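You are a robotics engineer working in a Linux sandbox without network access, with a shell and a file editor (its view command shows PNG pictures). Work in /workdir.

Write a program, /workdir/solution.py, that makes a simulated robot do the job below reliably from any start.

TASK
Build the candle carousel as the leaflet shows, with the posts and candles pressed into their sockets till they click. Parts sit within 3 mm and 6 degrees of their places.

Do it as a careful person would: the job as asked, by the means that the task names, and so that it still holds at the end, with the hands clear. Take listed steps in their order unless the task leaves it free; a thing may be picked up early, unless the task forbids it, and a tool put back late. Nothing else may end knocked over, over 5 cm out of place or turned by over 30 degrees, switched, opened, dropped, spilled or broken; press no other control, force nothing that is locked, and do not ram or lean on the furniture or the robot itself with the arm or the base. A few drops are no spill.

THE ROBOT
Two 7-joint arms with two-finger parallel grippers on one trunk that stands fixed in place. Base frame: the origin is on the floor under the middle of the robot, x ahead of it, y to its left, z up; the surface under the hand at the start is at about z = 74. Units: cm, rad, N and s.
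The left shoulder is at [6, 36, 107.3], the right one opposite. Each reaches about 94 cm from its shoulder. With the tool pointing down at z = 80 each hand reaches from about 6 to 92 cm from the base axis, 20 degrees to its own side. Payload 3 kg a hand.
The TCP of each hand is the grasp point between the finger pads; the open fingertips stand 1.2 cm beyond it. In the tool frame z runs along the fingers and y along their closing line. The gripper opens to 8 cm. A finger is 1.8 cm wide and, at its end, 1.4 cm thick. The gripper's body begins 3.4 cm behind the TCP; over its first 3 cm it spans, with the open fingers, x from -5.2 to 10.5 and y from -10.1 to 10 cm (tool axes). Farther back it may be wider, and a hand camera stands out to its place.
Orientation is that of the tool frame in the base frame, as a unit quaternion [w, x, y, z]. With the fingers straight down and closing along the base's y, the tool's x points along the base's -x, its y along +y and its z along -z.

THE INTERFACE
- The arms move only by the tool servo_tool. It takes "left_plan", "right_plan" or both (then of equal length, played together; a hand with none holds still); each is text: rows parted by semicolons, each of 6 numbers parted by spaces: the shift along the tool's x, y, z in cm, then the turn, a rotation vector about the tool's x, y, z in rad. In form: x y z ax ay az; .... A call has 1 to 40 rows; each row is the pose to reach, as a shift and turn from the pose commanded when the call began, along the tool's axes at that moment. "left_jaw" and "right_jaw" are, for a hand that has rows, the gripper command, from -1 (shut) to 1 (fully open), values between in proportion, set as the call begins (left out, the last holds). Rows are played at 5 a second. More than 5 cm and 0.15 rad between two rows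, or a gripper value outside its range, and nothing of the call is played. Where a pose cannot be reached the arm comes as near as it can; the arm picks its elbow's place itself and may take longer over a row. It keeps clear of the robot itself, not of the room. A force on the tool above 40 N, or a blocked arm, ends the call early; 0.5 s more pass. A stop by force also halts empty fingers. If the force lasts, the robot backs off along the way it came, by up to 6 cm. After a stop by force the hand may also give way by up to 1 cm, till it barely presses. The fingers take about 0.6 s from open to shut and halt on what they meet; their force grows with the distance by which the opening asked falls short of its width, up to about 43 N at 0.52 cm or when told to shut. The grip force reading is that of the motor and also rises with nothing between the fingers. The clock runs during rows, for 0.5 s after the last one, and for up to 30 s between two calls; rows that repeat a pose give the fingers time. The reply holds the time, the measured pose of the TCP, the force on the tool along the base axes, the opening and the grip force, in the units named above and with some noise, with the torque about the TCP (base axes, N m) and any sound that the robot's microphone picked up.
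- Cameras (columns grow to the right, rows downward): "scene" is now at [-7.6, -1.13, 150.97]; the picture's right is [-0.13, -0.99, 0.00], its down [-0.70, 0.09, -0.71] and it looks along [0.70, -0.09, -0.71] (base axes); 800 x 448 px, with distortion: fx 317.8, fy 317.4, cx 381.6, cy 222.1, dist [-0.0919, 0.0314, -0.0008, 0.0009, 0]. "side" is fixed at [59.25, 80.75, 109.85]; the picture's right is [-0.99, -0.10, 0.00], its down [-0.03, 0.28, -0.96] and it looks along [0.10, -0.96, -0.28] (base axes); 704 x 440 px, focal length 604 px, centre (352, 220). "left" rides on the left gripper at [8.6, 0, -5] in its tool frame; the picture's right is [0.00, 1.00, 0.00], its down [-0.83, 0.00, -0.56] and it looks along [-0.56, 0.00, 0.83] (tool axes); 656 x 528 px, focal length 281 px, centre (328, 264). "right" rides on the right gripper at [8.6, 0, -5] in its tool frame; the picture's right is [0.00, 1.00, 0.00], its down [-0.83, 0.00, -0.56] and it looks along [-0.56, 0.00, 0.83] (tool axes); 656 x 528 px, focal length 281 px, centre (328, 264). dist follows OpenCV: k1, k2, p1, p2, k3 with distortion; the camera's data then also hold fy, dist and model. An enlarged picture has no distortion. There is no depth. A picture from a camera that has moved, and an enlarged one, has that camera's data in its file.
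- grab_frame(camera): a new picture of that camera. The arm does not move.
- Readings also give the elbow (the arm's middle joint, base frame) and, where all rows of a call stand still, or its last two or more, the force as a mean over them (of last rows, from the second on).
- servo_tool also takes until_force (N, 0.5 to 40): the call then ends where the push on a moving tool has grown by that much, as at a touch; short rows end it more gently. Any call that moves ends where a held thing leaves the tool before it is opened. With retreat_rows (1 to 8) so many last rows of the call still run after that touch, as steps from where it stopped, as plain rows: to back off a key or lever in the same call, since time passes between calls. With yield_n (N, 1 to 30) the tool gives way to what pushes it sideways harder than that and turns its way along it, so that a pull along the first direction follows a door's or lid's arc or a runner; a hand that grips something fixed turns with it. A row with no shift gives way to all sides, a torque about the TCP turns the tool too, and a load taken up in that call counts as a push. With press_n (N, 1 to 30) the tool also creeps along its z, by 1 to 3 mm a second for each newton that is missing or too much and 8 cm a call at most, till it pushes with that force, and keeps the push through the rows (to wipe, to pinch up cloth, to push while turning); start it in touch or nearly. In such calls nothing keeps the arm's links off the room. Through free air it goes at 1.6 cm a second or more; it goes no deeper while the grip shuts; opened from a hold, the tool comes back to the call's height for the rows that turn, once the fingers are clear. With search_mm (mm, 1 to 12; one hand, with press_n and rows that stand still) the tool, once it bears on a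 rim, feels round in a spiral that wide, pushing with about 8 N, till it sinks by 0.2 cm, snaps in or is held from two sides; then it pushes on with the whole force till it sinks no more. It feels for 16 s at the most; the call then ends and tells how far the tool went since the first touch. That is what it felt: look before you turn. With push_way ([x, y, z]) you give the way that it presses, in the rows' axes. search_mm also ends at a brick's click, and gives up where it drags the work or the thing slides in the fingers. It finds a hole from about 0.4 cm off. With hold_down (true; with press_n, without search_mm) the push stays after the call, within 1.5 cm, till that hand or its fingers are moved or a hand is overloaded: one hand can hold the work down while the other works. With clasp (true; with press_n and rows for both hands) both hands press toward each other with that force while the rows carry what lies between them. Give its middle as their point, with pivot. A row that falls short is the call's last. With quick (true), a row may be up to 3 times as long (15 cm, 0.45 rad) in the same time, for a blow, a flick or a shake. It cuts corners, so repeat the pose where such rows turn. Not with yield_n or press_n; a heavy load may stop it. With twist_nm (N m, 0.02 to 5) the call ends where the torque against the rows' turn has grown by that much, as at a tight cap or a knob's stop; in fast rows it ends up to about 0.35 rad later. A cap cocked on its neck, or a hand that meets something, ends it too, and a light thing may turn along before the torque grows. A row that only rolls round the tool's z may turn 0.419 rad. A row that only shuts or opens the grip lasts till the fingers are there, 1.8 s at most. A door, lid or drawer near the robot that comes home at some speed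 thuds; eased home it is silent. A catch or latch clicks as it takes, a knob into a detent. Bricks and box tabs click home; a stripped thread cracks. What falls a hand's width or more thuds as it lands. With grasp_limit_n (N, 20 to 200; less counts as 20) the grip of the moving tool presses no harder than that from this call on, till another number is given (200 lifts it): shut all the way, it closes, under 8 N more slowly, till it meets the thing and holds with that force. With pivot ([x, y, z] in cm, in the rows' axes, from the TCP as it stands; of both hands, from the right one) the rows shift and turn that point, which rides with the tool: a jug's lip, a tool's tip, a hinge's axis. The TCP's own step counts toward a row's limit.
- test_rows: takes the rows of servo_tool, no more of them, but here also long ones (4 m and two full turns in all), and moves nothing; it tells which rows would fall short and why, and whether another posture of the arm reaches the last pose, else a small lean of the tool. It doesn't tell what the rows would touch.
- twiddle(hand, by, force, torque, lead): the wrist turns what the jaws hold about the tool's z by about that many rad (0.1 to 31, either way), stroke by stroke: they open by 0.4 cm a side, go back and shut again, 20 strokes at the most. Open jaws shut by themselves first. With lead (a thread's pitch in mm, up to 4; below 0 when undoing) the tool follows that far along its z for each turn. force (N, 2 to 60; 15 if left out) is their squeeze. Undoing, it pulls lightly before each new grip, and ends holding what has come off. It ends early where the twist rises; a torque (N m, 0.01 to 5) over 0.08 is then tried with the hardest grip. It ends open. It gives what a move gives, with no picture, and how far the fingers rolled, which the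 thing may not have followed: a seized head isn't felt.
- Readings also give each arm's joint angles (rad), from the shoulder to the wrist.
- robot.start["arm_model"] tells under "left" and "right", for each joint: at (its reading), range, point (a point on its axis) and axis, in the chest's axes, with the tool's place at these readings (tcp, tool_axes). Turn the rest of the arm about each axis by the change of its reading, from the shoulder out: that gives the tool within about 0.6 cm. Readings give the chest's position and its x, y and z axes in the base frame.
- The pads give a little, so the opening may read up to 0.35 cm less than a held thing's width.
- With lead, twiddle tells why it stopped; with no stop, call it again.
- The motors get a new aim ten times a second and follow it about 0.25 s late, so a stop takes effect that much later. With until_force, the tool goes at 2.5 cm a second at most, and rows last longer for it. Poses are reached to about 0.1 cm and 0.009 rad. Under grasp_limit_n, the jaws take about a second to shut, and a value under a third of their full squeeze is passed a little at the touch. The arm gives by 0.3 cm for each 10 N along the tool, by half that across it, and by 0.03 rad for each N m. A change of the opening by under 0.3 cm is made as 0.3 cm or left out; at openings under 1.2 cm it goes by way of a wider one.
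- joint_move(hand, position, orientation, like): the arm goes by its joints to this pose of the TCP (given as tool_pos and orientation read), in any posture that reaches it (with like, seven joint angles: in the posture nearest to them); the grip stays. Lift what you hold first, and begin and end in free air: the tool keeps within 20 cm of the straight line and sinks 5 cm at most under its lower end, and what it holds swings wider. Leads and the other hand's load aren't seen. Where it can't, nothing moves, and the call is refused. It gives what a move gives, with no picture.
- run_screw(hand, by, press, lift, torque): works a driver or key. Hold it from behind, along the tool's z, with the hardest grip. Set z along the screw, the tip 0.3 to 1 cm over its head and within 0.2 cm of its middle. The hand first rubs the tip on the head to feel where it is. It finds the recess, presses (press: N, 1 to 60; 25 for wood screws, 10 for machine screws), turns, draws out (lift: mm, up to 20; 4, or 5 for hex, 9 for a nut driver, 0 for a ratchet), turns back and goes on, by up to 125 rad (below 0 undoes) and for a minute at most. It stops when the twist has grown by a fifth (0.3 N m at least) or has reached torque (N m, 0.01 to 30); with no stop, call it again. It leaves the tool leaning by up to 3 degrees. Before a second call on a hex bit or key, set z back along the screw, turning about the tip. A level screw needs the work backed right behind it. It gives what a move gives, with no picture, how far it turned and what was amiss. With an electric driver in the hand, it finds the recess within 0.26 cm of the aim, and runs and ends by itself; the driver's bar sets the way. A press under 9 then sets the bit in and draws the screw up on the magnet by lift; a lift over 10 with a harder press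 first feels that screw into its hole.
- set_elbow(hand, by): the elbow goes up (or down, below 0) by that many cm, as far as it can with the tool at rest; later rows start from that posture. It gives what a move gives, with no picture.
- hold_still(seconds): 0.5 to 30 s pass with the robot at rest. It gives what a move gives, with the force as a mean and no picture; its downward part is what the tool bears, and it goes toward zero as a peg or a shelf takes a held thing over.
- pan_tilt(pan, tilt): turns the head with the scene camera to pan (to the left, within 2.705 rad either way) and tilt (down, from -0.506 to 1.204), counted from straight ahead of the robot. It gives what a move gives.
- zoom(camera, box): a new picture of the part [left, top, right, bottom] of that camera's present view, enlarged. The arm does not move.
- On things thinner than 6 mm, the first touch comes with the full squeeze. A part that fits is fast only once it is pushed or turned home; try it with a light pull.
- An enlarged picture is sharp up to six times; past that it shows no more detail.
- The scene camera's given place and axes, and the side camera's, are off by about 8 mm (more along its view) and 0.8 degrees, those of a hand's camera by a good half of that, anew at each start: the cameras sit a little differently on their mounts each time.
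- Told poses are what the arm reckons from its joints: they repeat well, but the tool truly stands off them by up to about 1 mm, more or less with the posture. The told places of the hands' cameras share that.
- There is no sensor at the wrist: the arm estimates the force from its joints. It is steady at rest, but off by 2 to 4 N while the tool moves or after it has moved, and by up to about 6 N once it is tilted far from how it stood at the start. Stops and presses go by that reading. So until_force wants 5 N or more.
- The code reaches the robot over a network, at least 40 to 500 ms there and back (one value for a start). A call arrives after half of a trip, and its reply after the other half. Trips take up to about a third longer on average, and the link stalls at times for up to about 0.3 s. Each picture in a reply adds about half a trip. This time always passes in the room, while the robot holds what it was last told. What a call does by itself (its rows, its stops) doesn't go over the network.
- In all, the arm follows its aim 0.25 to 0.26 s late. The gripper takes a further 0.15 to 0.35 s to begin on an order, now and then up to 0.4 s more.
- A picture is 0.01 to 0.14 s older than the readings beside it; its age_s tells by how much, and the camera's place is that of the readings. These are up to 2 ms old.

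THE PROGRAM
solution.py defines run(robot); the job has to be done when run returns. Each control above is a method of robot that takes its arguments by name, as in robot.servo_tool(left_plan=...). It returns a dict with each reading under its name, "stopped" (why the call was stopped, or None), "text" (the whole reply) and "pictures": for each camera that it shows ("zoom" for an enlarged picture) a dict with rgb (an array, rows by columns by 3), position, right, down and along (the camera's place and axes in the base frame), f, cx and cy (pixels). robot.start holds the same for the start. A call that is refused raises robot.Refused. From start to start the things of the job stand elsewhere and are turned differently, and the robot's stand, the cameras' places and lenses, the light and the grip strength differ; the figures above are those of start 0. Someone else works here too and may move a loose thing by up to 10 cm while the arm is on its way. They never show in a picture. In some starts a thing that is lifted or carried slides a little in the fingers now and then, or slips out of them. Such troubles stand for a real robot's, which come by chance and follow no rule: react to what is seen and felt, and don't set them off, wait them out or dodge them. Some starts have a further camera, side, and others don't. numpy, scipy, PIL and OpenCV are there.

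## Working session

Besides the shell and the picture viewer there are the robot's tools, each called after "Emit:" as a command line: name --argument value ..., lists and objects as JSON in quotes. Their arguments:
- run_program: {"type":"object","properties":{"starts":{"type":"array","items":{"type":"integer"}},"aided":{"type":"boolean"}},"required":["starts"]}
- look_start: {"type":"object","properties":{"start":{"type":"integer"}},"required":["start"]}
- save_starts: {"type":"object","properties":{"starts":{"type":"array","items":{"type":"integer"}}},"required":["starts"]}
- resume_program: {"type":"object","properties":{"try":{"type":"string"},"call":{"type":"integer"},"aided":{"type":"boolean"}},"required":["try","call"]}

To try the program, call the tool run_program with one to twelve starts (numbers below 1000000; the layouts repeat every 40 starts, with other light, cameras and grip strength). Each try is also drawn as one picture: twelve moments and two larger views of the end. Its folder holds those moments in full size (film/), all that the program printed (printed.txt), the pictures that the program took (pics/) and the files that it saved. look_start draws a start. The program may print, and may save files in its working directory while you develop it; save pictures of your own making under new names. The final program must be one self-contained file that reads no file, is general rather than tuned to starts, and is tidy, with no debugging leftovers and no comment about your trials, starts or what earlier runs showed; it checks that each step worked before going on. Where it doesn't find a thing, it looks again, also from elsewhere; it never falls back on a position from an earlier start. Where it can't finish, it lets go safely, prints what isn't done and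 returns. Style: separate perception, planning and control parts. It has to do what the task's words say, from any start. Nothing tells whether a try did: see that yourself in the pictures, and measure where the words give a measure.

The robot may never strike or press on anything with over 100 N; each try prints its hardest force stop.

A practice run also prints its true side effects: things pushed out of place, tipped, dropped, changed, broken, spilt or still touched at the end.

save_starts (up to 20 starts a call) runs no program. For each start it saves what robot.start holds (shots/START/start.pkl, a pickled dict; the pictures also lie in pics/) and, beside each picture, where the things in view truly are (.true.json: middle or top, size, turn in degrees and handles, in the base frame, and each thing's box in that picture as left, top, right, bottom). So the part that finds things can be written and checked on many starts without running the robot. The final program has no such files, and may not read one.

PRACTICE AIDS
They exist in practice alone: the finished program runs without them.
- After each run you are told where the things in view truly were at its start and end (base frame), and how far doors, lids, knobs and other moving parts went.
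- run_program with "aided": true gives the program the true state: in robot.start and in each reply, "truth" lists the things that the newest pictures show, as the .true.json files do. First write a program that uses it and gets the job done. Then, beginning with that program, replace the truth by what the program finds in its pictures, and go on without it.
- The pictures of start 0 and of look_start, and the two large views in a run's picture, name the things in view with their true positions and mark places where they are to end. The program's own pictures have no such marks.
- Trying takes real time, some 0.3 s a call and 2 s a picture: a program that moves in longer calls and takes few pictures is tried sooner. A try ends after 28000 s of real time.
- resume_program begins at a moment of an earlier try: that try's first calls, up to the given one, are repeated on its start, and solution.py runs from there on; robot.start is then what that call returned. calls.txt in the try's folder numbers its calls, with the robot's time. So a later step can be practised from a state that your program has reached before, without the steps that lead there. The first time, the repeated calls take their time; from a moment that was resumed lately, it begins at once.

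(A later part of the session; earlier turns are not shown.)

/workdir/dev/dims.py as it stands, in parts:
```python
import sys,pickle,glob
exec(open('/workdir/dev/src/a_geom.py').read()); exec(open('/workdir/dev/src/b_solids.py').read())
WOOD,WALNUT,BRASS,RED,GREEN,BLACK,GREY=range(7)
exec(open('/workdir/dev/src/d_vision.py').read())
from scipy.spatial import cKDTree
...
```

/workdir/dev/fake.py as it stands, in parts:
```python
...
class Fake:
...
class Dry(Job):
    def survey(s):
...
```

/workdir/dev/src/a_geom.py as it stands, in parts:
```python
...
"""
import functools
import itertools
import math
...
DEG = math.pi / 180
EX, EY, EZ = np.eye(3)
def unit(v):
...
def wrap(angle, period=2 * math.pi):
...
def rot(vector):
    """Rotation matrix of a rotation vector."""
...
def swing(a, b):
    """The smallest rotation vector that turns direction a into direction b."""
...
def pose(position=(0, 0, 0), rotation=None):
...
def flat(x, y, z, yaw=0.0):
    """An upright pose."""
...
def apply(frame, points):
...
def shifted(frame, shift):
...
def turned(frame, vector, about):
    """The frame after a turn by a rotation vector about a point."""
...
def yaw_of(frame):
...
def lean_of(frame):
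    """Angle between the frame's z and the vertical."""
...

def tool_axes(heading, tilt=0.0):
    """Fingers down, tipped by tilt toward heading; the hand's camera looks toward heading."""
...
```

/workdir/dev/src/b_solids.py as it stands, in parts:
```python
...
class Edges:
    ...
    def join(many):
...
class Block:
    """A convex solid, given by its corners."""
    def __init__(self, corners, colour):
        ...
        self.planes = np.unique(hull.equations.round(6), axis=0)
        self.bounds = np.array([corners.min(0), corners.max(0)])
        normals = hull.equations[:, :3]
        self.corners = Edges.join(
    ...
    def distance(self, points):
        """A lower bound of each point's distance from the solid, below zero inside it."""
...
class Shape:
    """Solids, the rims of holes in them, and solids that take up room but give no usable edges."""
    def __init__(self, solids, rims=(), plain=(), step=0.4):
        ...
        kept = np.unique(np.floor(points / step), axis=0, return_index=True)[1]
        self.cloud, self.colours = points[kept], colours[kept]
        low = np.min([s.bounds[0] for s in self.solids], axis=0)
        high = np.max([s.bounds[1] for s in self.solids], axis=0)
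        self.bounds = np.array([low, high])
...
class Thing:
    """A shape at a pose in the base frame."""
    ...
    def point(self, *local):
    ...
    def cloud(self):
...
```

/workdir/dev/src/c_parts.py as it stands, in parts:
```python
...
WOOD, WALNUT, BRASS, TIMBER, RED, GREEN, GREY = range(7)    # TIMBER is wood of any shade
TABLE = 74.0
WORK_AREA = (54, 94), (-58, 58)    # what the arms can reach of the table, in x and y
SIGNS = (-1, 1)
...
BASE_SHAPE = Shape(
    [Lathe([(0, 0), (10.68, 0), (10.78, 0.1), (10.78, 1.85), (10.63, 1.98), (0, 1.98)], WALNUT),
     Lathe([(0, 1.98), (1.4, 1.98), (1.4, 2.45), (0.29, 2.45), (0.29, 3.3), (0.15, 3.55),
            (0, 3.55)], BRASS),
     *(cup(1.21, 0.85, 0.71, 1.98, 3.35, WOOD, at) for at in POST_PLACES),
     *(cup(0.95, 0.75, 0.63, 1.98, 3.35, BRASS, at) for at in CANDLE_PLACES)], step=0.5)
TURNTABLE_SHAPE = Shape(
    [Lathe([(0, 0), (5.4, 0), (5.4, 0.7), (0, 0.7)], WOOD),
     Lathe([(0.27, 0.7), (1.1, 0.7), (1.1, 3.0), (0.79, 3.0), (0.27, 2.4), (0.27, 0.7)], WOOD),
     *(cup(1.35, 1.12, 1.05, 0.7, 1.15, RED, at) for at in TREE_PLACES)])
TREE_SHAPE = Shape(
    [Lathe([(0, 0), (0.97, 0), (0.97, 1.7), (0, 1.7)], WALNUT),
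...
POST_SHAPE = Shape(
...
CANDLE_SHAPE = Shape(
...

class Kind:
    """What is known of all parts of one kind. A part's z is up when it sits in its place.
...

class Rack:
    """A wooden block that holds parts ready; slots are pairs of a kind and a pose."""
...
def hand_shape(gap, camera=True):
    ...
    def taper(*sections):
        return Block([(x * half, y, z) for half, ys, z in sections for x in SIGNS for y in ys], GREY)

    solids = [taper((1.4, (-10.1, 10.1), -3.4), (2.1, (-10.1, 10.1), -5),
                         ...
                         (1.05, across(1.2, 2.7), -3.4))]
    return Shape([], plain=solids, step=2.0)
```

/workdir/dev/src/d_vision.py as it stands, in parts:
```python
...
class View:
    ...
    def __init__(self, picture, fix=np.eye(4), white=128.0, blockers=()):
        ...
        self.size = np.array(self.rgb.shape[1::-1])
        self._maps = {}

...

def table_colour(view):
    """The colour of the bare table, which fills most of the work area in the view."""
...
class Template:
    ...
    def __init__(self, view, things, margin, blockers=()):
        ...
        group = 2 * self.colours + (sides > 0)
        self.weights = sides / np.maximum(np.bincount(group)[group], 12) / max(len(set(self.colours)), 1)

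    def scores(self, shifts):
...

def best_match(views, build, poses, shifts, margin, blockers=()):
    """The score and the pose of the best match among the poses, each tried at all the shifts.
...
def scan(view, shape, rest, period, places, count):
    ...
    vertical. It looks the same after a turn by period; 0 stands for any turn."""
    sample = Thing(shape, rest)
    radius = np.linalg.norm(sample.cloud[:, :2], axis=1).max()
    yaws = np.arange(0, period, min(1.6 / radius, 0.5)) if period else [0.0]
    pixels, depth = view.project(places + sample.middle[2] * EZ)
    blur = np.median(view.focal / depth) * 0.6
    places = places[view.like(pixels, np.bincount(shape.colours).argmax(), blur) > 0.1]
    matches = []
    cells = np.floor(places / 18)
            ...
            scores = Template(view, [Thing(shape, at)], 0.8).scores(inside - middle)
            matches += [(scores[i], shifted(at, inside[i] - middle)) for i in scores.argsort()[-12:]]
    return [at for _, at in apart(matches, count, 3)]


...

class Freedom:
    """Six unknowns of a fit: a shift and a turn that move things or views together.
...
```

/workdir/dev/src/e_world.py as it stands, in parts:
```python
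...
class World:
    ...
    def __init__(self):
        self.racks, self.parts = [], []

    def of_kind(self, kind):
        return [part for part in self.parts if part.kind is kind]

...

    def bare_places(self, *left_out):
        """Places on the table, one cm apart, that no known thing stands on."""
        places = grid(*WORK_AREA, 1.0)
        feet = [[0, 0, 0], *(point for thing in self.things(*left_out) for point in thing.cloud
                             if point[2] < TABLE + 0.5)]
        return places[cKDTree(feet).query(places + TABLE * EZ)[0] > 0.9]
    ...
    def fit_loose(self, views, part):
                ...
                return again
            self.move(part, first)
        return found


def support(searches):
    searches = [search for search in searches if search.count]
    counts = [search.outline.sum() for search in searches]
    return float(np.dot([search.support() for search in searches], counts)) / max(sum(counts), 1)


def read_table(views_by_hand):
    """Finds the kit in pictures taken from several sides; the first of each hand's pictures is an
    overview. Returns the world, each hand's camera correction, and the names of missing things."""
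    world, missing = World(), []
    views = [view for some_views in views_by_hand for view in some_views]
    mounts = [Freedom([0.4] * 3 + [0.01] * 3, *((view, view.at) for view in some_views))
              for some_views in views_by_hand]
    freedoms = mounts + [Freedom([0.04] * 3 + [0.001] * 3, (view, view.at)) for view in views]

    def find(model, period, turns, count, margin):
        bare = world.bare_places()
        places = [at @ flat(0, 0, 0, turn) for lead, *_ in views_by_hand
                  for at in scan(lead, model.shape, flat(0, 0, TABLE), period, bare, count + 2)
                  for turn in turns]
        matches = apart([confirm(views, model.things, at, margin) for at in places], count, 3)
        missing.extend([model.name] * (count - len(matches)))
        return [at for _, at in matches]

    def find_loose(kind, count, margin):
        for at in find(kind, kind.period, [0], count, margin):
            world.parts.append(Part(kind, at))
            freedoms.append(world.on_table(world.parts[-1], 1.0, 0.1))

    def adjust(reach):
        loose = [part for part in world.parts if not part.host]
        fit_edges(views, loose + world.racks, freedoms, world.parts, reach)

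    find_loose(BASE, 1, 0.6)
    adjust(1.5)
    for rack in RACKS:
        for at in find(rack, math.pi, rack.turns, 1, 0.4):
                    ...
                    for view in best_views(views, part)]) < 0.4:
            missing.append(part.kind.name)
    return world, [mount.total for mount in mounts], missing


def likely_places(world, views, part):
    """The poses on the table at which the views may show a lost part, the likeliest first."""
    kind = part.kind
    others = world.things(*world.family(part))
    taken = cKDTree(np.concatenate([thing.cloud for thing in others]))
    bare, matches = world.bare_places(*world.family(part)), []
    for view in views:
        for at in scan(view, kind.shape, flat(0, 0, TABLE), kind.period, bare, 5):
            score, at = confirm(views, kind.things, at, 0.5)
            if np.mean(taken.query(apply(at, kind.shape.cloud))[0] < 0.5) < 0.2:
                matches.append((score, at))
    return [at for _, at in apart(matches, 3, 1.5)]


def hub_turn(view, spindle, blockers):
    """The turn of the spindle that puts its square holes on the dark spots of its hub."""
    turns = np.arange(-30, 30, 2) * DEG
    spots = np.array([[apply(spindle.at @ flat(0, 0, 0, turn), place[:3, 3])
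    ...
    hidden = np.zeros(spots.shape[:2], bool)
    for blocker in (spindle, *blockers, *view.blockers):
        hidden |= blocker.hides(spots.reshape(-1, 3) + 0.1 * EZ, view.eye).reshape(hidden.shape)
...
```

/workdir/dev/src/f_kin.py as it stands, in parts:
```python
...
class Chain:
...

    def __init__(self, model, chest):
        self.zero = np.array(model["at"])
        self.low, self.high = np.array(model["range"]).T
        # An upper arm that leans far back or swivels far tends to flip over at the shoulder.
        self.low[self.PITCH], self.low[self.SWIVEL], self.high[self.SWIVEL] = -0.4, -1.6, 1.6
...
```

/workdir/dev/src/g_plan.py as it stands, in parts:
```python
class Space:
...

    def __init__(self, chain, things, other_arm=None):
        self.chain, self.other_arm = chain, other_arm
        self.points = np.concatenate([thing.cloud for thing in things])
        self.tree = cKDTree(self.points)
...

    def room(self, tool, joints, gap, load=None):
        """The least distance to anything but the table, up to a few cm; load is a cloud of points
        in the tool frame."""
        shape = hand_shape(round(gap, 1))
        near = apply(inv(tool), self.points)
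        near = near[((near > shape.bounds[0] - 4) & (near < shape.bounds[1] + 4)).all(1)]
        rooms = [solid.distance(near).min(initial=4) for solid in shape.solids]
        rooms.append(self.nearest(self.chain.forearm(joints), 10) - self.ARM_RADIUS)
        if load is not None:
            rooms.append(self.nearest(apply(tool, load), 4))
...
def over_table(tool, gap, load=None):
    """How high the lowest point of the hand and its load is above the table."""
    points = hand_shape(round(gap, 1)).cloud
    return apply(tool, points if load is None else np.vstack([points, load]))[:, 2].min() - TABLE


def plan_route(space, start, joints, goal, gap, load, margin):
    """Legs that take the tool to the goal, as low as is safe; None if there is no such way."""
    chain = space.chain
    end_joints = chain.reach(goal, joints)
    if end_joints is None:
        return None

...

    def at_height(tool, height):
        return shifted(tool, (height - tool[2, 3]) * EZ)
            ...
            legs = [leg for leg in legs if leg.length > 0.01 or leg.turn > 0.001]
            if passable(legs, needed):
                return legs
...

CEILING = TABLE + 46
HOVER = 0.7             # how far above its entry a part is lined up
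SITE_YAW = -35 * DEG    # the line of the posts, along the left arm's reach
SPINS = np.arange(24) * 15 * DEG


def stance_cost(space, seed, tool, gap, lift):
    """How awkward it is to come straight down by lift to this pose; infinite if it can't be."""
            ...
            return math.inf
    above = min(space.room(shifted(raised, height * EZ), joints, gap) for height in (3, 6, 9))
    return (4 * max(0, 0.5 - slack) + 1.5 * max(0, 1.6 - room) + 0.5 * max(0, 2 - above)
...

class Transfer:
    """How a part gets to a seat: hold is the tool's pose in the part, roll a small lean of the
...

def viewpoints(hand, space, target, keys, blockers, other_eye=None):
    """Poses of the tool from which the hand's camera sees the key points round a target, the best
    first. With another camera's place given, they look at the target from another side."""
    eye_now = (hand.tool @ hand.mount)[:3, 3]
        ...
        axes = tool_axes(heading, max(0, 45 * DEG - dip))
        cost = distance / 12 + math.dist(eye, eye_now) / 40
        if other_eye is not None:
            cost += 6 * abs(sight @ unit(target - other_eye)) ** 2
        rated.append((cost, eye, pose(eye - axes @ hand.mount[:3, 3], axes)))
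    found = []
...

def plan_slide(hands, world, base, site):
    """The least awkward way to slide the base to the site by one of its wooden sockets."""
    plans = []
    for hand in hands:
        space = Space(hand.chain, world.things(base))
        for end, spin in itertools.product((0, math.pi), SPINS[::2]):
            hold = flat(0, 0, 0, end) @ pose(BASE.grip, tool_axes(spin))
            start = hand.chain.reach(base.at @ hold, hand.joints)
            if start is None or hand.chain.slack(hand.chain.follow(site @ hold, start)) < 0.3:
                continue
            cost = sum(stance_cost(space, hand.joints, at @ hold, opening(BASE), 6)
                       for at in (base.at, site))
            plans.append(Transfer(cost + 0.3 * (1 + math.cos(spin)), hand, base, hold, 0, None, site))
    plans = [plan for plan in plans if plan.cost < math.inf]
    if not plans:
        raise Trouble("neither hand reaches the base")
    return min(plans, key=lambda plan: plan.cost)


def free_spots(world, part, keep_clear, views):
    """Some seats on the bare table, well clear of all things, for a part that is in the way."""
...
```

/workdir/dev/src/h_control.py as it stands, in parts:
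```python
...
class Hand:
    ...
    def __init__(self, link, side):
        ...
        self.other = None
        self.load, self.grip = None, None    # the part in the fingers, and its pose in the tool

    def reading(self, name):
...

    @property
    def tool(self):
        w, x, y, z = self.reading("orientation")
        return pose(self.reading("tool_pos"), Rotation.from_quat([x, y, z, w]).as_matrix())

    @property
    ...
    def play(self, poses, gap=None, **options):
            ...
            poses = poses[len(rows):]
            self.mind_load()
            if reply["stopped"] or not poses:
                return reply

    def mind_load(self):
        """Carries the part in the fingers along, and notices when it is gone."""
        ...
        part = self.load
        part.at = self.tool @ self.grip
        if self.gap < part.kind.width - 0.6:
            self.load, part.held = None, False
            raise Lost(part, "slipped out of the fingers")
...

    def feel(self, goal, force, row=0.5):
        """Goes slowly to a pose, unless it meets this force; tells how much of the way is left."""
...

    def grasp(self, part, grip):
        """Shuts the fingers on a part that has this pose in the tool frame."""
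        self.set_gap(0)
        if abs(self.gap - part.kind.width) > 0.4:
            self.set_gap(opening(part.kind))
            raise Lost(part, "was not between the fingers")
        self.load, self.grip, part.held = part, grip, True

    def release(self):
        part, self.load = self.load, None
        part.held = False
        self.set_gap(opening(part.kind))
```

```bash
cd /workdir/dev; cat > t2.py <<'E'
import sys; sys.argv=['x','0','0']
src=open('/workdir/dev/fake.py').read().split("if __name__")[0]; exec(src)
VERB=False
r=Fake(7); j=Dry(r); j.n=7; j.worst=(0,'')
try: j.build()
except RuntimeError: pass
L,R=j.hands; w=j.world
print([(p.kind.name,p.at[:3,3]) for p in w.parts[:5]])
for part in w.of_kind(TREE):
  if part.seat: continue
  sp=Space(L.chain,w.things(part))
  for pitch in (0,10,20,30,40):
    print(pitch,[round(min(sp.room(part.at@pose(TREE.grip,tool_axes(s,pitch*DEG))+pose((0,0,h))-np.eye(4),L.joints,opening(TREE)) for h in (0,2,4,6)),1) for s in SPINS])
v=w.of_kind(VANE)[5]; sp=Space(R.chain,w.things(v))
for spin in (0,math.pi):
  for roll in (0,-4,4,-8,8):
    tool=v.at@pose(VANE.grip,tool_axes(spin))@pose(rotation=rot(roll*DEG*EX)); q=R.chain.reach(tool,R.joints)
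    print(spin,roll,q,R.chain.slack(q),sp.room(tool,q,2.48),stance_cost(sp,R.joints,tool,2.48,6))
print(R.chain.low,R.chain.high)
E
timeout 500 python3 t2.py 2>&1 | sed 's/np.float64//g; s/[()]//g'| tail -30;  cd ..; grep -h "FIT refresh\|FIT take_stock" runs/014_start9/log.txt | head -4 | cut -c1-200; grep -A1 "FIT refresh \[('turn" runs/014_start9/log.txt | cut -c1-200
```

```text
neither hand can take the tree to its place
['base', array[65., -2., 74.], 'turntable', array[65.  , -2.  , 76.45], 'crossbar', array[62. , 40. , 73.9], 'tree', array[83.2, 26.2, 74. ], 'tree', array[62.88, -5.03, 77.15]]
0 [-2.4, -1.1, -0.4, -2.1, -1.1, -2.1, -2.3, -0.8, -0.8, -1.8, -1.4, -2.3, -2.4, -1.1, -0.4, -0.5, -0.8, -0.7, 0.1, -0.5, -0.8, -1.8, -1.4, -2.3]
10 [-2.4, -2.3, -1.2, -2.2, -1.8, -2.1, -2.3, -1.7, -1.6, -1.7, -2.1, -2.4, -1.2, -1.1, -1.4, -0.6, -2.0, -0.5, -0.0, -1.0, -0.6, -1.2, -2.0, -1.0]
20 [-1.6, -2.4, -2.2, -2.3, -2.8, -3.2, -3.2, -2.9, -2.2, -2.0, -2.4, -1.8, -0.3, -1.4, -2.0, -1.1, -2.3, -0.5, -0.9, -1.0, 0.1, -1.0, -2.0, -1.7]
30 [-1.3, -2.2, -2.5, -3.1, -3.1, -3.4, -3.4, -2.9, -2.2, -2.4, -2.3, -1.9, -0.3, -1.7, -2.0, -1.5, -2.3, -0.8, -1.6, -0.7, -0.3, -1.1, -1.6, -2.4]
40 [-2.0, -3.5, -4.4, -4.6, -3.6, -2.5, -2.6, -2.4, -2.4, -2.3, -2.1, -1.8, -1.4, -1.5, -1.9, -1.7, -2.3, -1.9, -1.4, -0.3, -1.4, -1.1, -1.2, -2.3]
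0 0 [ 0.    1.38  0.21  0.57 -0.29  1.22 -1.43] 0.09788800882847637 0.25668750979006183 inf
Traceback most recent call last:
  File "/workdir/dev/t2.py", line 18, in <module>
    printspin,roll,q,R.chain.slackq,sp.roomtool,q,2.48,stance_costsp,R.joints,tool,2.48,6
                                       ~~~~~~~^^^^^^^^^^^^^
  File "g_plan.py", line 24, in room
  File "f_kin.py", line 63, in forearm
  File "f_kin.py", line 23, in forward
TypeError: unsupported operand types for -: 'NoneType' and 'float'
   FIT refresh [('crossbar', 0.97, [58.92, -9.24, 74.58], 84.7, 0.0)] moves [array([ 0.05,  0.01,  0.02, -0.  ,  0.  , -0.01])]
   FIT refresh [('base', 0.89, [80.25, -6.09, 75.81], 83.8, 0.0)] moves [array([-0.01, -0.03,  0.02, -0.  , -0.  ,  0.01])]
   FIT refresh [('base', 0.34, [64.91, -2.71, 75.83], 144.5, 0.3)] moves [array([-0.15,  0.15, -0.02,  0.  , -0.  , -0.21])]
   FIT refresh [('base', 0.89, [65.53, -1.97, 75.84], 137.1, 0.3)] moves [array([ 0.22, -0.05,  0.02, -0.  , -0.  , -0.55])]
   FIT refresh [('turntable', 0.89, [63.22, 15.71, 75.52], 99.6, 0.0)] moves [array([ 0.03, -0.05,  0.03,  0.  , -0.  ,  0.06])]
      TRUE turntable [63.4, 15.7, 75.5] -81.0 0 [74.0, 77.0]
```

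```bash
cd /workdir/dev; cat > t2.py <<'E'
import sys; sys.argv=['x','0','0']
src=open('/workdir/dev/fake.py').read().split("if __name__")[0]; exec(src)
VERB=False
r=Fake(7); j=Dry(r); j.n=7; j.survey()
L,R=j.hands; w=j.world
v=w.of_kind(VANE)[5]
for name,sp in (('all',Space(R.chain,w.things(v))),('alone',Space(R.chain,w.things(*w.of_kind(VANE))))):
 for spin in (0,math.pi):
  for roll in (0,-4,4,-8,8):
    tool=v.at@pose(VANE.grip,tool_axes(spin))@pose(rotation=rot(roll*DEG*EX)); q=R.chain.reach(tool,R.joints)
    if q is not None: print(name,spin,roll,q,'%.2f %.2f %.2f'%(R.chain.slack(q),sp.room(tool,q,2.48),stance_cost(sp,R.joints,tool,2.48,6)))
print(R.chain.low,R.chain.high)
E
timeout 500 python3 t2.py 2>&1 | tail -30
```

```text
all 0 0 [-0.01  1.39  0.26  0.56 -0.34  1.23 -1.42] 0.09 0.26 inf
all 0 4 [ 0.28  1.27 -0.43  0.86  0.4   1.02 -1.62] 0.39 0.15 2.77
all 0 8 [ 0.33  1.21 -0.46  1.    0.45  0.88 -1.66] 0.52 0.05 inf
all 3.141592653589793 0 [-0.01  1.39  0.26  0.55 -0.34  1.23  1.72] 0.08 0.26 inf
all 3.141592653589793 -4 [ 0.28  1.27 -0.43  0.85  0.4   1.02  1.52] 0.38 0.15 2.82
all 3.141592653589793 -8 [ 0.33  1.21 -0.46  1.    0.45  0.88  1.48] 0.52 0.05 inf
alone 0 0 [-0.01  1.39  0.26  0.56 -0.34  1.23 -1.42] 0.09 0.26 inf
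alone 0 4 [ 0.28  1.27 -0.43  0.86  0.4   1.02 -1.62] 0.39 0.15 2.77
alone 0 8 [ 0.33  1.21 -0.46  1.    0.45  0.88 -1.66] 0.52 0.05 inf
alone 3.141592653589793 0 [-0.01  1.39  0.26  0.55 -0.34  1.23  1.72] 0.08 0.26 inf
alone 3.141592653589793 -4 [ 0.28  1.27 -0.43  0.85  0.4   1.02  1.52] 0.38 0.15 2.82
alone 3.141592653589793 -8 [ 0.33  1.21 -0.46  1.    0.45  0.88  1.48] 0.52 0.05 inf
[-2.86 -0.4  -1.6   0.1  -2.86 -0.58 -3.65] [2.86 1.73 1.6  3.04 2.86 3.12 2.08]
```

```bash
cd /workdir/dev; cat > t2.py <<'E'
exec(open('/workdir/dev/off.py').read())
sh=VANE_SHAPE; vol=[];cen=[];V=[]
for s in sh.solids:
    c=np.unique(s.triangles.reshape(-1,3),axis=0); h=ConvexHull(c); m=c.mean(0)
    t=c[h.simplices]; v=np.abs(np.einsum('ij,ij->i',np.cross(t[:,0]-m,t[:,1]-m),t[:,2]-m))/6
    vol.append(v.sum()); cen.append(((t.sum(1)+m)/4*v[:,None]).sum(0)/v.sum()); V.append(c)
com=np.average(cen,0,vol); V=np.vstack(V); print('com',com,vol)
h=ConvexHull(V)
# basin statistics by gradient descent of the COM height on the sphere
rng=np.random.default_rng(0); D=unit(rng.normal(size=(1500,3)))
H=lambda D:((V-com)@D.T).max(0)
for step in np.r_[[.05]*150,[.01]*100,[.002]*60]:
    for k in range(3):
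        E=unit(D+step*rng.normal(size=D.shape)); b=H(E)<H(D); D[b]=E[b]
u,c=np.unique((D/.12).round(),axis=0,return_counts=True)
for x,n in zip(u,c):
    if n>15: d=D[((D/.12).round()==x).all(1)].mean(0); print(d,n,H(d[None]))
E
python3 t2.py
```

```text
com [ 3.8 -0.   0.5] [np.float64(0.4044712399999999), np.float64(4.39824), np.float64(3.9619999999999997)]
[-0.11  0.97 -0.21] 185 [1.06]
[ 0.   -0.76  0.65] 117 [0.76]
[ 0.   -0.28  0.96] 630 [0.72]
[ 0.15  0.57 -0.81] 411 [0.94]
```

```bash
cd /workdir/dev; cp -r src src_014; python3 - <<'E'
p='src/c_parts.py'; s=open(p).read()
a=s.index("class Kind:"); b=s.index("class Rack:")
s=s[:a]+'''class Grip:
    """A point of a part that the fingers can take, and how far the tool may be tipped for it, in
    degrees and the best first. The shut fingers read up to the width, and up to give less."""

    def __init__(self, point, width, pitches=(0,), give=0.4):
        self.point, self.width, self.give = np.array(point, float), width, give
        self.pitches = np.array(pitches) * DEG
        self.opening = width + 1.5


class Kind:
    """What is known of all parts of one kind. A part's z is up when it sits in its place.

    folds: how often it looks the same in a full turn about its z; 0 for a round part
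    grips: those by which it can be put in its place
    spare: the grip for when it has fallen over, which leaves the others free
    falls: the directions in the part that can point down when it has fallen over
    twin: a turn about its middle after which it looks nearly the same
    entry: how far above its place it first meets what takes it
    window: the radius round its foot that has to be seen to line it up
    flats: whether the fingers must close along the part's y
    clicks: whether it has to be pressed home
    droop: how far it tips about its y in the play of its socket, in degrees"""

    def __init__(self, name, shape, folds, grips, spare=None, falls=(), twin=None, entry=0.0,
                 window=3.0, flats=False, clicks=False, droop=0.0):
        self.name, self.shape, self.folds = name, shape, folds
        self.grips, self.spare, self.twin = grips, spare, twin
        self.entry, self.window, self.flats, self.clicks = entry, window, flats, clicks
        self.droop = pose(rotation=rot(droop * DEG * EY))
        self.proud = 0.45 if clicks else 0.25    # how high it may stand under a light push
        self.period = 2 * math.pi / folds if folds else 0.0
        self.long_axis = EX if flats else EZ
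        self.lying = [self.resting(down) for down in falls]

    def resting(self, down):
        """The part's pose on the table with this direction down and its middle at the origin."""
        turn = pose(rotation=rot(swing(unit(down), -EZ)))
        x, y, _ = apply(turn, self.shape.middle)
        return shifted(turn, (-x, -y, TABLE - apply(turn, self.shape.cloud)[:, 2].min()))

    def things(self, at):
        return [Thing(self.shape, at)]


SPARE_PITCHES = (0, 15, -15, 30, -30)
END_OVER_END = math.pi * EY

BASE = Kind("base", BASE_SHAPE, 2, [Grip((7.6, 0, 3.5), 2.4)])
TURNTABLE = Kind("turntable", TURNTABLE_SHAPE, 2, [Grip((0, 0, 2.6), 2.2, (0, 12))],
                 entry=1.15, window=9.5)
TREE = Kind("tree", TREE_SHAPE, 0,
            [Grip((0, 0, 4.1), 2.47, (0, 10, 20, 30)), Grip((0, 0, 5.5), 1.77, (0, 10, 20))],
            Grip((0, 0, 0.55), 1.94, SPARE_PITCHES), [(1, 0, 0.26)], entry=0.45, window=4.0)
POST = Kind("post", POST_SHAPE, 0, [Grip((0, 0, 12.4), 1.38, (25, 32, 15, 0))],
            Grip((0, 0, 5.5), 1.38, SPARE_PITCHES), [EX], END_OVER_END, entry=1.35, clicks=True)
CANDLE = Kind("candle", CANDLE_SHAPE, 0, [Grip((0, 0, 4.9), 1.18, (12, 20, 0))],
              Grip((0, 0, 1.4), 1.18, SPARE_PITCHES), [EX], END_OVER_END, entry=1.35, clicks=True)
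CROSSBAR = Kind("crossbar", CROSSBAR_SHAPE, 2, [Grip((0, 0, 1.45), 2.2, (0, 10))],
                Grip((4.5, 0, 0.6), 2.3, SPARE_PITCHES, 1.5), [EY], math.pi / 2 * EX,
                entry=1.7, window=9.0, flats=True)
SPINDLE = Kind("spindle", SPINDLE_SHAPE, 6, [Grip((0, 0, 18.55), 1.36, (28, 33, 15, 0))],
               Grip((0, 0, 12.0), 0.45, SPARE_PITCHES, 0.35), [(1, 0, -0.195)], entry=13.1)
VANE = Kind("vane", VANE_SHAPE, 1, [Grip((1.9, 0, 1.3), 0.98, (0, 10, -10, 30, -30))],
            Grip((-0.2, 0, 0.55), 1.9, SPARE_PITCHES, 1.3),
            [(0, -0.4, 0.9), (0.15, 0.57, -0.81), (-0.11, 0.97, -0.21)], math.pi * EX,
            entry=1.2, window=3.8, flats=True, droop=3.5)


'''+s[b:]
s=s.replace('''        return Block([(x * half, y, z) for half, ys, z in sections for x in SIGNS for y in ys], GREY)
''','''        corners = [(x * half, y, z) for half, ys, z in sections for x in SIGNS for y in ys]
        return Block(corners, GREY)
''')
s=s.replace("    return Shape([], plain=solids, step=2.0)","    return Shape([], plain=solids, step=0.6)")
open(p,'w').write(s)

p='src/b_solids.py'; s=open(p).read()
s=s.replace('''        self.bounds = np.array([corners.min(0), corners.max(0)])
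''','''        self.tips = corners
        self.bounds = np.array([corners.min(0), corners.max(0)])
''')
s=s.replace('''        self.cloud, self.colours = points[kept], colours[kept]
''','''        self.cloud, self.colours = points[kept], colours[kept]
        self.colour = np.bincount(self.colours).argmax()
''')
open(p,'w').write(s)

p='src/a_geom.py'; s=open(p).read()
s=s.replace("import functools\n","import copy\nimport functools\n")
s=s.replace('''def tool_axes(''','''def tilt_of(tool):
    """Angle between the fingers and straight down."""
    return math.pi - lean_of(tool)


def drawn_back(tool, distance):
    return tool @ pose(-distance * EZ)


def tool_axes(''')
open(p,'w').write(s)

p='src/d_vision.py'; s=open(p).read()
s=s.replace('''def table_colour(view):''','''def without(view, things):
    """The view with these things painted over in the table's colour."""
    like = likeness(cv2.GaussianBlur(view.rgb, (0, 0), 0.6))
    view = copy.copy(view)
    view.rgb, view.maps = view.rgb.copy(), {}
    for thing in things:
        pixels, depth = view.project(thing.cloud)
        size = 2 * math.ceil(min(0.45 * view.focal / np.median(depth), 40)) + 1
        for colour in set(thing.shape.colours):
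            columns, rows = pixels[view.shows(pixels) & (thing.shape.colours == colour)].T
            dots = np.zeros(like.shape[:2], np.uint8)
            dots[rows.astype(int), columns.astype(int)] = 1
            covered = cv2.dilate(dots, np.ones((size, size))) > 0
            view.rgb[covered & (like[..., colour] > 0.1)] = 128
    return view


def table_colour(view):''')
s=s.replace("self._maps","self.maps")
s=s.replace('''        self.weights = sides / np.maximum(np.bincount(group)[group], 12) / max(len(set(self.colours)), 1)
''','''        share = np.maximum(np.bincount(group)[group], 12) * len(set(self.colours))
        self.weights = sides / share
''')
s=s.replace('''def best_match(''','''def lattice(axes, span, step):
    """Shifts of up to span either way along each of these directions."""
    steps = np.linspace(-span, span, 2 * round(span / step) + 1)
    return np.array(list(itertools.product(steps, repeat=len(axes)))) @ np.array(axes)


def best_match(''')
s=s.replace('''    pixels, depth = view.project(places + sample.middle[2] * EZ)
    blur = np.median(view.focal / depth) * 0.6
    places = places[view.like(pixels, np.bincount(shape.colours).argmax(), blur) > 0.1]
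''','''    rest = shifted(rest, -sample.cloud[shape.colours == shape.colour].mean(0) * (1, 1, 0))
    sample.at = rest
    radius = np.linalg.norm(sample.cloud[:, :2], axis=1).max()
    yaws = np.arange(0, period, min(1.6 / radius, 0.5)) if period else [0.0]
    pixels, depth = view.project(places + sample.middle[2] * EZ)
    places = places[view.like(pixels, shape.colour, np.median(view.focal / depth) * 0.6) > 0.1]
''')
s=s.replace('''    sample = Thing(shape, rest)
    radius = np.linalg.norm(sample.cloud[:, :2], axis=1).max()
    yaws = np.arange(0, period, min(1.6 / radius, 0.5)) if period else [0.0]
''','''    sample = Thing(shape, rest)
''',1)
s=s.replace('''            matches += [(scores[i], shifted(at, inside[i] - middle)) for i in scores.argsort()[-12:]]
''','''            matches += [(scores[i], shifted(at, inside[i] - middle))
                        for i in scores.argsort()[-12:]]
''')
s=s.replace('''class Freedom:''','''def climb(views, kind, at, blockers):
    """Turns and shifts a pose in ever smaller steps, as long as it matches the views better."""
    for step, span in ((0.5, 2.0), (0.3, 0.9), (0.2, 0.4)):
        angle = min(3 * step / kind.shape.radius, 0.3)
        for _ in range(4):
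            middle, before = apply(at, kind.shape.middle), at
            turns = [sign * angle * axis for axis in at[:3, :3].T[:3 if kind.folds else 2]
                     for sign in SIGNS]
            poses = [at, *(turned(at, turn, middle) for turn in turns)]
            score, at = best_match(views, kind.things, poses, lattice(np.eye(3), span, step),
                                   step, blockers)
            if np.allclose(at[:3, :3], before[:3, :3]):
                break
    return score, at


class Freedom:''')
open(p,'w').write(s)
E
grep -n "rest = shifted" -B6 -A10 src/d_vision.py
```

```text
207-
208-
209-def scan(view, shape, rest, period, places, count):
210-    """The likeliest of these places for a shape that lies as rest does, turned about the
211-    vertical. It looks the same after a turn by period; 0 stands for any turn."""
212-    sample = Thing(shape, rest)
213:    rest = shifted(rest, -sample.cloud[shape.colours == shape.colour].mean(0) * (1, 1, 0))
214-    sample.at = rest
215-    radius = np.linalg.norm(sample.cloud[:, :2], axis=1).max()
216-    yaws = np.arange(0, period, min(1.6 / radius, 0.5)) if period else [0.0]
217-    pixels, depth = view.project(places + sample.middle[2] * EZ)
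218-    places = places[view.like(pixels, shape.colour, np.median(view.focal / depth) * 0.6) > 0.1]
219-    matches = []
220-    cells = np.floor(places / 18)
221-    for cell in np.unique(cells, axis=0):
222-        inside = places[(cells == cell).all(1)]
223-        middle = inside.mean(0)
```

```bash
cd /workdir/dev; python3 - <<'E'
p='src/d_vision.py'; s=open(p).read()
s=s.replace('''    sample = Thing(shape, rest)
    rest = shifted(rest, -sample.cloud[shape.colours == shape.colour].mean(0) * (1, 1, 0))
    sample.at = rest
    radius = np.linalg.norm(sample.cloud[:, :2], axis=1).max()
''','''    cloud = apply(rest, shape.cloud)
    anchor = cloud[shape.colours == shape.colour].mean(0)
    rest = shifted(rest, -anchor * (1, 1, 0))
    radius = np.linalg.norm((cloud - anchor)[:, :2], axis=1).max()
''')
s=s.replace("view.project(places + sample.middle[2] * EZ)","view.project(places + anchor[2] * EZ)")
open(p,'w').write(s)

p='src/c_parts.py'; s=open(p).read()
s=s.replace('''        """The part's pose on the table with this direction down and its middle at the origin."""
        turn = pose(rotation=rot(swing(unit(down), -EZ)))
        x, y, _ = apply(turn, self.shape.middle)
        return shifted(turn, (-x, -y, TABLE - apply(turn, self.shape.cloud)[:, 2].min()))
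''','''        """A pose of the part on the table with this direction down."""
        turn = pose(rotation=rot(swing(unit(down), -EZ)))
        return shifted(turn, (TABLE - apply(turn, self.shape.cloud)[:, 2].min()) * EZ)

    def double(self, at):
        """The pose that is most easily mistaken for this one."""
        axis = (0, 0, 0.55) if self is VANE else self.shape.middle
        return at @ turned(np.eye(4), self.twin, np.array(axis))
''')
open(p,'w').write(s)

p='src/e_world.py'; s=open(p).read()
s=s.replace('''    @property
    def hold_point(self):
        return self.point(*self.kind.grip)
''','''    @property
    def stands_free(self):
        """Whether it stands upright on the bare table."""
        return not self.host and not self.held and lean_of(self.at) < 2 * DEG
''')
s=s.replace('''        self.racks, self.parts = [], []

''','''        self.racks, self.parts = [], []
        self.stages = []    # the leaflet's steps, each a list of seats

''',1)
s=s.replace('''    def bare_places(self, *left_out):
        """Places on the table, one cm apart, that no known thing stands on."""
        places = grid(*WORK_AREA, 1.0)
        feet = [[0, 0, 0], *(point for thing in self.things(*left_out) for point in thing.cloud
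''','''    def open_stages(self):
        """The free seats of each step of the leaflet that is not done."""
        taken = [part.seat for part in self.parts]
        stages = ([seat for seat in stage if seat not in taken] for stage in self.stages)
        return [seats for seats in stages if seats]

    def bare_places(self):
        """Places on the table, one cm apart, that no known thing stands on."""
        places = grid(*WORK_AREA, 1.0)
        feet = [[0, 0, 0], *(point for thing in self.things() for point in thing.cloud
''')
s=s.replace('''            self.move(part, first)
        return found

''','''            self.move(part, first)
        return found

    def fit_best(self, views, part, starts, freedom):
        """Fits a part from each of these poses and keeps the best fit, the first if in doubt."""
        fits = []
        for at in starts:
            self.move(part, at)
            self.fit(views, [part], [freedom()], 0.6)
            fits.append((self.fit(views, [part], [freedom()])[0], part.at))
        found, at = max(fits, key=lambda fit: fit[0] + 0.015 * (fit is fits[0]))
        self.move(part, at)
        return found

    def fit_anywhere(self, views, part):
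        """Fits a part that is near its pose but may lie or lean in any way."""
        kind, others = part.kind, self.things(*self.family(part))
        score, at = climb([without(view, others) for view in views], kind, part.at, others)
        if score < 0.25:
            return 0.0
        starts = [at] if kind.twin is None else [at, kind.double(at)]
        found = self.fit_best(views, part, starts,
                              lambda: self.freedom(part, [0.3] * 3 + [0.1] * 3, pose(part.middle)))
        if kind is CROSSBAR and part.at[2, 2] < 0:
            part.at = kind.double(kind.double(part.at))
        return found

    def fit_held(self, views, part, tool):
        """Fits a part in the fingers, even if it has slid or turned between them."""
        kind, others, (across, closing, along) = part.kind, self.things(part), tool[:3, :3].T
        bare, at = [without(view, others) for view in views], part.at
        for angles, span, step in ((np.arange(-72, 73, 8), 3, 0.5), (np.arange(-4, 5, 2), 0.6, 0.2)):
            poses = [turned(at, angle * DEG * closing, tool[:3, 3]) for angle in angles]
            at = best_match(bare, kind.things, poses, lattice([across, along], span, step),
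                            max(step, 0.3), others)[1]
        change = np.linalg.norm(apply(at, kind.shape.cloud) - part.cloud, axis=1).max()
        return self.fit_best(views, part, [part.at, at] if change > 0.35 else [part.at],
                             lambda: Freedom((0.3, 0.06, 0.3, 0.012, 0.05, 0.05), (part, tool)))

    def lodge(self, part):
        """Works out from a part's pose what it sits in or lies on."""
        part.host = part.seat = None
        for seat in itertools.chain(*self.open_stages()):
            ready = all(guide.seat or guide.kind is BASE for guide in seat.guides)
            if (seat.kind is part.kind and ready and seat.holds(part.at)
                    and part.clicked == part.kind.clicks):
                part.host, part.seat = seat.host, seat
                return
        cloud = part.cloud
        lowest = cloud[cloud[:, 2].argmin()]
        if lowest[2] > TABLE + 0.45:
            part.host = min(self.things(*self.family(part)),
                            key=lambda thing: cdist([lowest], thing.cloud).min())
        elif lean_of(part.at) < 5 * DEG:
            x, y, _ = part.at[:3, 3]
            self.move(part, flat(x, y, TABLE, yaw_of(part.at)))

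''')
a=s.index("def likely_places("); b=s.index("def hub_turn(")
s=s[:a]+'''def likely_places(world, views, part):
    """The poses at which the views may show a lost part, standing or lying, the likeliest first."""
    kind, others = part.kind, world.things(*world.family(part))
    views = [without(view, others) for view in views]
    rests = [(rest, 2 * math.pi) for rest in kind.lying]
    if kind not in (SPINDLE, VANE):
        rests.append((flat(0, 0, TABLE), kind.period))
    shifts = grid((-2, 2), (-2, 2), 0.5)
    if kind is not BASE:
        shifts = np.vstack([shifts + height * EZ for height in (0, 1, 2, 3, 4)])
    matches = [best_match(views, kind.things, [at], shifts, 0.5, others)
               for view, (rest, period) in itertools.product(views, rests)
               for at in scan(view, kind.shape, rest, period, grid(*WORK_AREA, 1.0), 4)]
    return [at for score, at in apart(matches, 4, 1.5) if score > 0.15]


'''+s[b:]
s=s.replace('''            missing.append(part.kind.name)
    return world,''','''            missing.append(part.kind.name)
    if not missing:
        world.stages = leaflet(world)
    return world,''')
open(p,'w').write(s)

p='src/g_plan.py'; s=open(p).read()
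s=s.replace('''    def __init__(self, chain, things, other_arm=None):
        self.chain, self.other_arm = chain, other_arm
''','''    def __init__(self, chain, things, other_arm=None):
        self.chain, self.other_arm = chain, other_arm
''')
s=s.replace('''    def room(self, tool, joints, gap, load=None):
        """The least distance to anything but the table, up to a few cm; load is a cloud of points
        in the tool frame."""
        shape = hand_shape(round(gap, 1))
        near = apply(inv(tool), self.points)
        near = near[((near > shape.bounds[0] - 4) & (near < shape.bounds[1] + 4)).all(1)]
        rooms = [solid.distance(near).min(initial=4) for solid in shape.solids]
        rooms.append(self.nearest(self.chain.forearm(joints), 10) - self.ARM_RADIUS)
''','''    def hand_room(self, tool, gap):
        """The least distance from the hand to the things, up to a few cm."""
        shape = hand_shape(round(gap, 1))
        near = apply(inv(tool), self.points)
        near = near[((near > shape.bounds[0] - 4) & (near < shape.bounds[1] + 4)).all(1)]
        return min(solid.distance(near).min(initial=4) for solid in shape.solids)

    def room(self, tool, joints, gap, load=None):
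        """The same for all of the arm and its load, a cloud of points in the tool frame."""
        rooms = [self.hand_room(tool, gap),
                 self.nearest(self.chain.forearm(joints), 10) - self.ARM_RADIUS]
''')
s=s.replace('''    points = hand_shape(round(gap, 1)).cloud
    return apply(tool, points if load is None else np.vstack([points, load]))[:, 2].min() - TABLE
''','''    points = [solid.tips for solid in hand_shape(round(gap, 1)).solids]
    return apply(tool, np.vstack(points if load is None else [*points, load]))[:, 2].min() - TABLE
''')
a=s.index("    def at_height(tool, height):"); b=s.index("CEILING = ")
s=s[:a]+'''    def headroom(tool, angles):
        """The height up to which the tool can rise straight from a pose."""
        while tool[2, 3] < CEILING:
            angles = chain.follow(shifted(tool, 1.5 * EZ), angles)
            if chain.slack(angles) < 0.15:
                break
            tool = shifted(tool, 1.5 * EZ)
        return tool[2, 3]

    def at_height(tool, height):
        return shifted(tool, (height - tool[2, 3]) * EZ)

    roll = end_joints[chain.ROLL] - joints[chain.ROLL]
    likely = abs(Leg(start, goal).twist - roll) > math.pi
    tops = headroom(start, joints), headroom(goal, end_joints)
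    for long_way in (likely, not likely):
        direct = Leg(start, goal, long_way)
        if passable([direct], lambda tool: margin + 1.5):
            return [direct]
        for height in np.arange(min(start[2, 3], goal[2, 3]), CEILING, 1.5):
            up, over = (at_height(end, np.clip(height, end[2, 3], top))
                        for end, top in zip((start, goal), tops))
            across = [Leg(up, over, long_way)]
            if height > min(tops):
                summit = at_height(direct.at(0.5), height)
                across = [Leg(up, summit), Leg(summit, over)]
            legs = [leg for leg in (Leg(start, up), *across, Leg(over, goal))
                    if leg.length > 0.01 or leg.turn > 0.001]
            if height > max(start[2, 3], goal[2, 3]) - 1.5 and passable(legs, needed):
                return legs
    return None


'''+s[b:]
s=s.replace("        for height in np.arange(min(start[2, 3], goal[2, 3]), CEILING, 1.5):","        for height in np.arange(min(max(start[2, 3], goal[2, 3]), CEILING - 1), CEILING, 1.5):")
s=s.replace("            if height > max(start[2, 3], goal[2, 3]) - 1.5 and passable(legs, needed):","            if passable(legs, needed):")
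s=s.replace('''    chain = space.chain
    if over_table(tool, gap) < 0.12:
        return math.inf
''','''    chain = space.chain
    if over_table(tool, gap) < 0.1 or tilt_of(tool) > 50 * DEG or abs(tool[2, 1]) > 0.35:
        return math.inf
''')
s=s.replace("    above = min(space.room(shifted(raised, height * EZ), joints, gap) for height in (3, 6, 9))","    above = min(space.hand_room(shifted(raised, height * EZ), gap) for height in (3, 6, 9))")
a=s.index("class Transfer:"); b=s.index("def viewpoints(")
s=s[:a]+'''class Placing:
    """A way to put a part into a seat: the tool's pose when the part sits there."""

    def __init__(self, cost, seat, tool, goal):
        self.cost, self.seat, self.tool, self.goal = cost, seat, tool, goal


class Picking:
    """A way for a hand to take a part: hold is the tool's pose in the part, and roll a small lean
    of the tool for the sake of reach, which the part follows once it is free."""

    def __init__(self, cost, hand, part, grip, hold, roll=0.0, placing=None):
        self.cost, self.hand, self.part, self.grip = cost, hand, part, grip
        self.hold, self.roll, self.placing = hold, roll, placing

    @property
    def tool(self):
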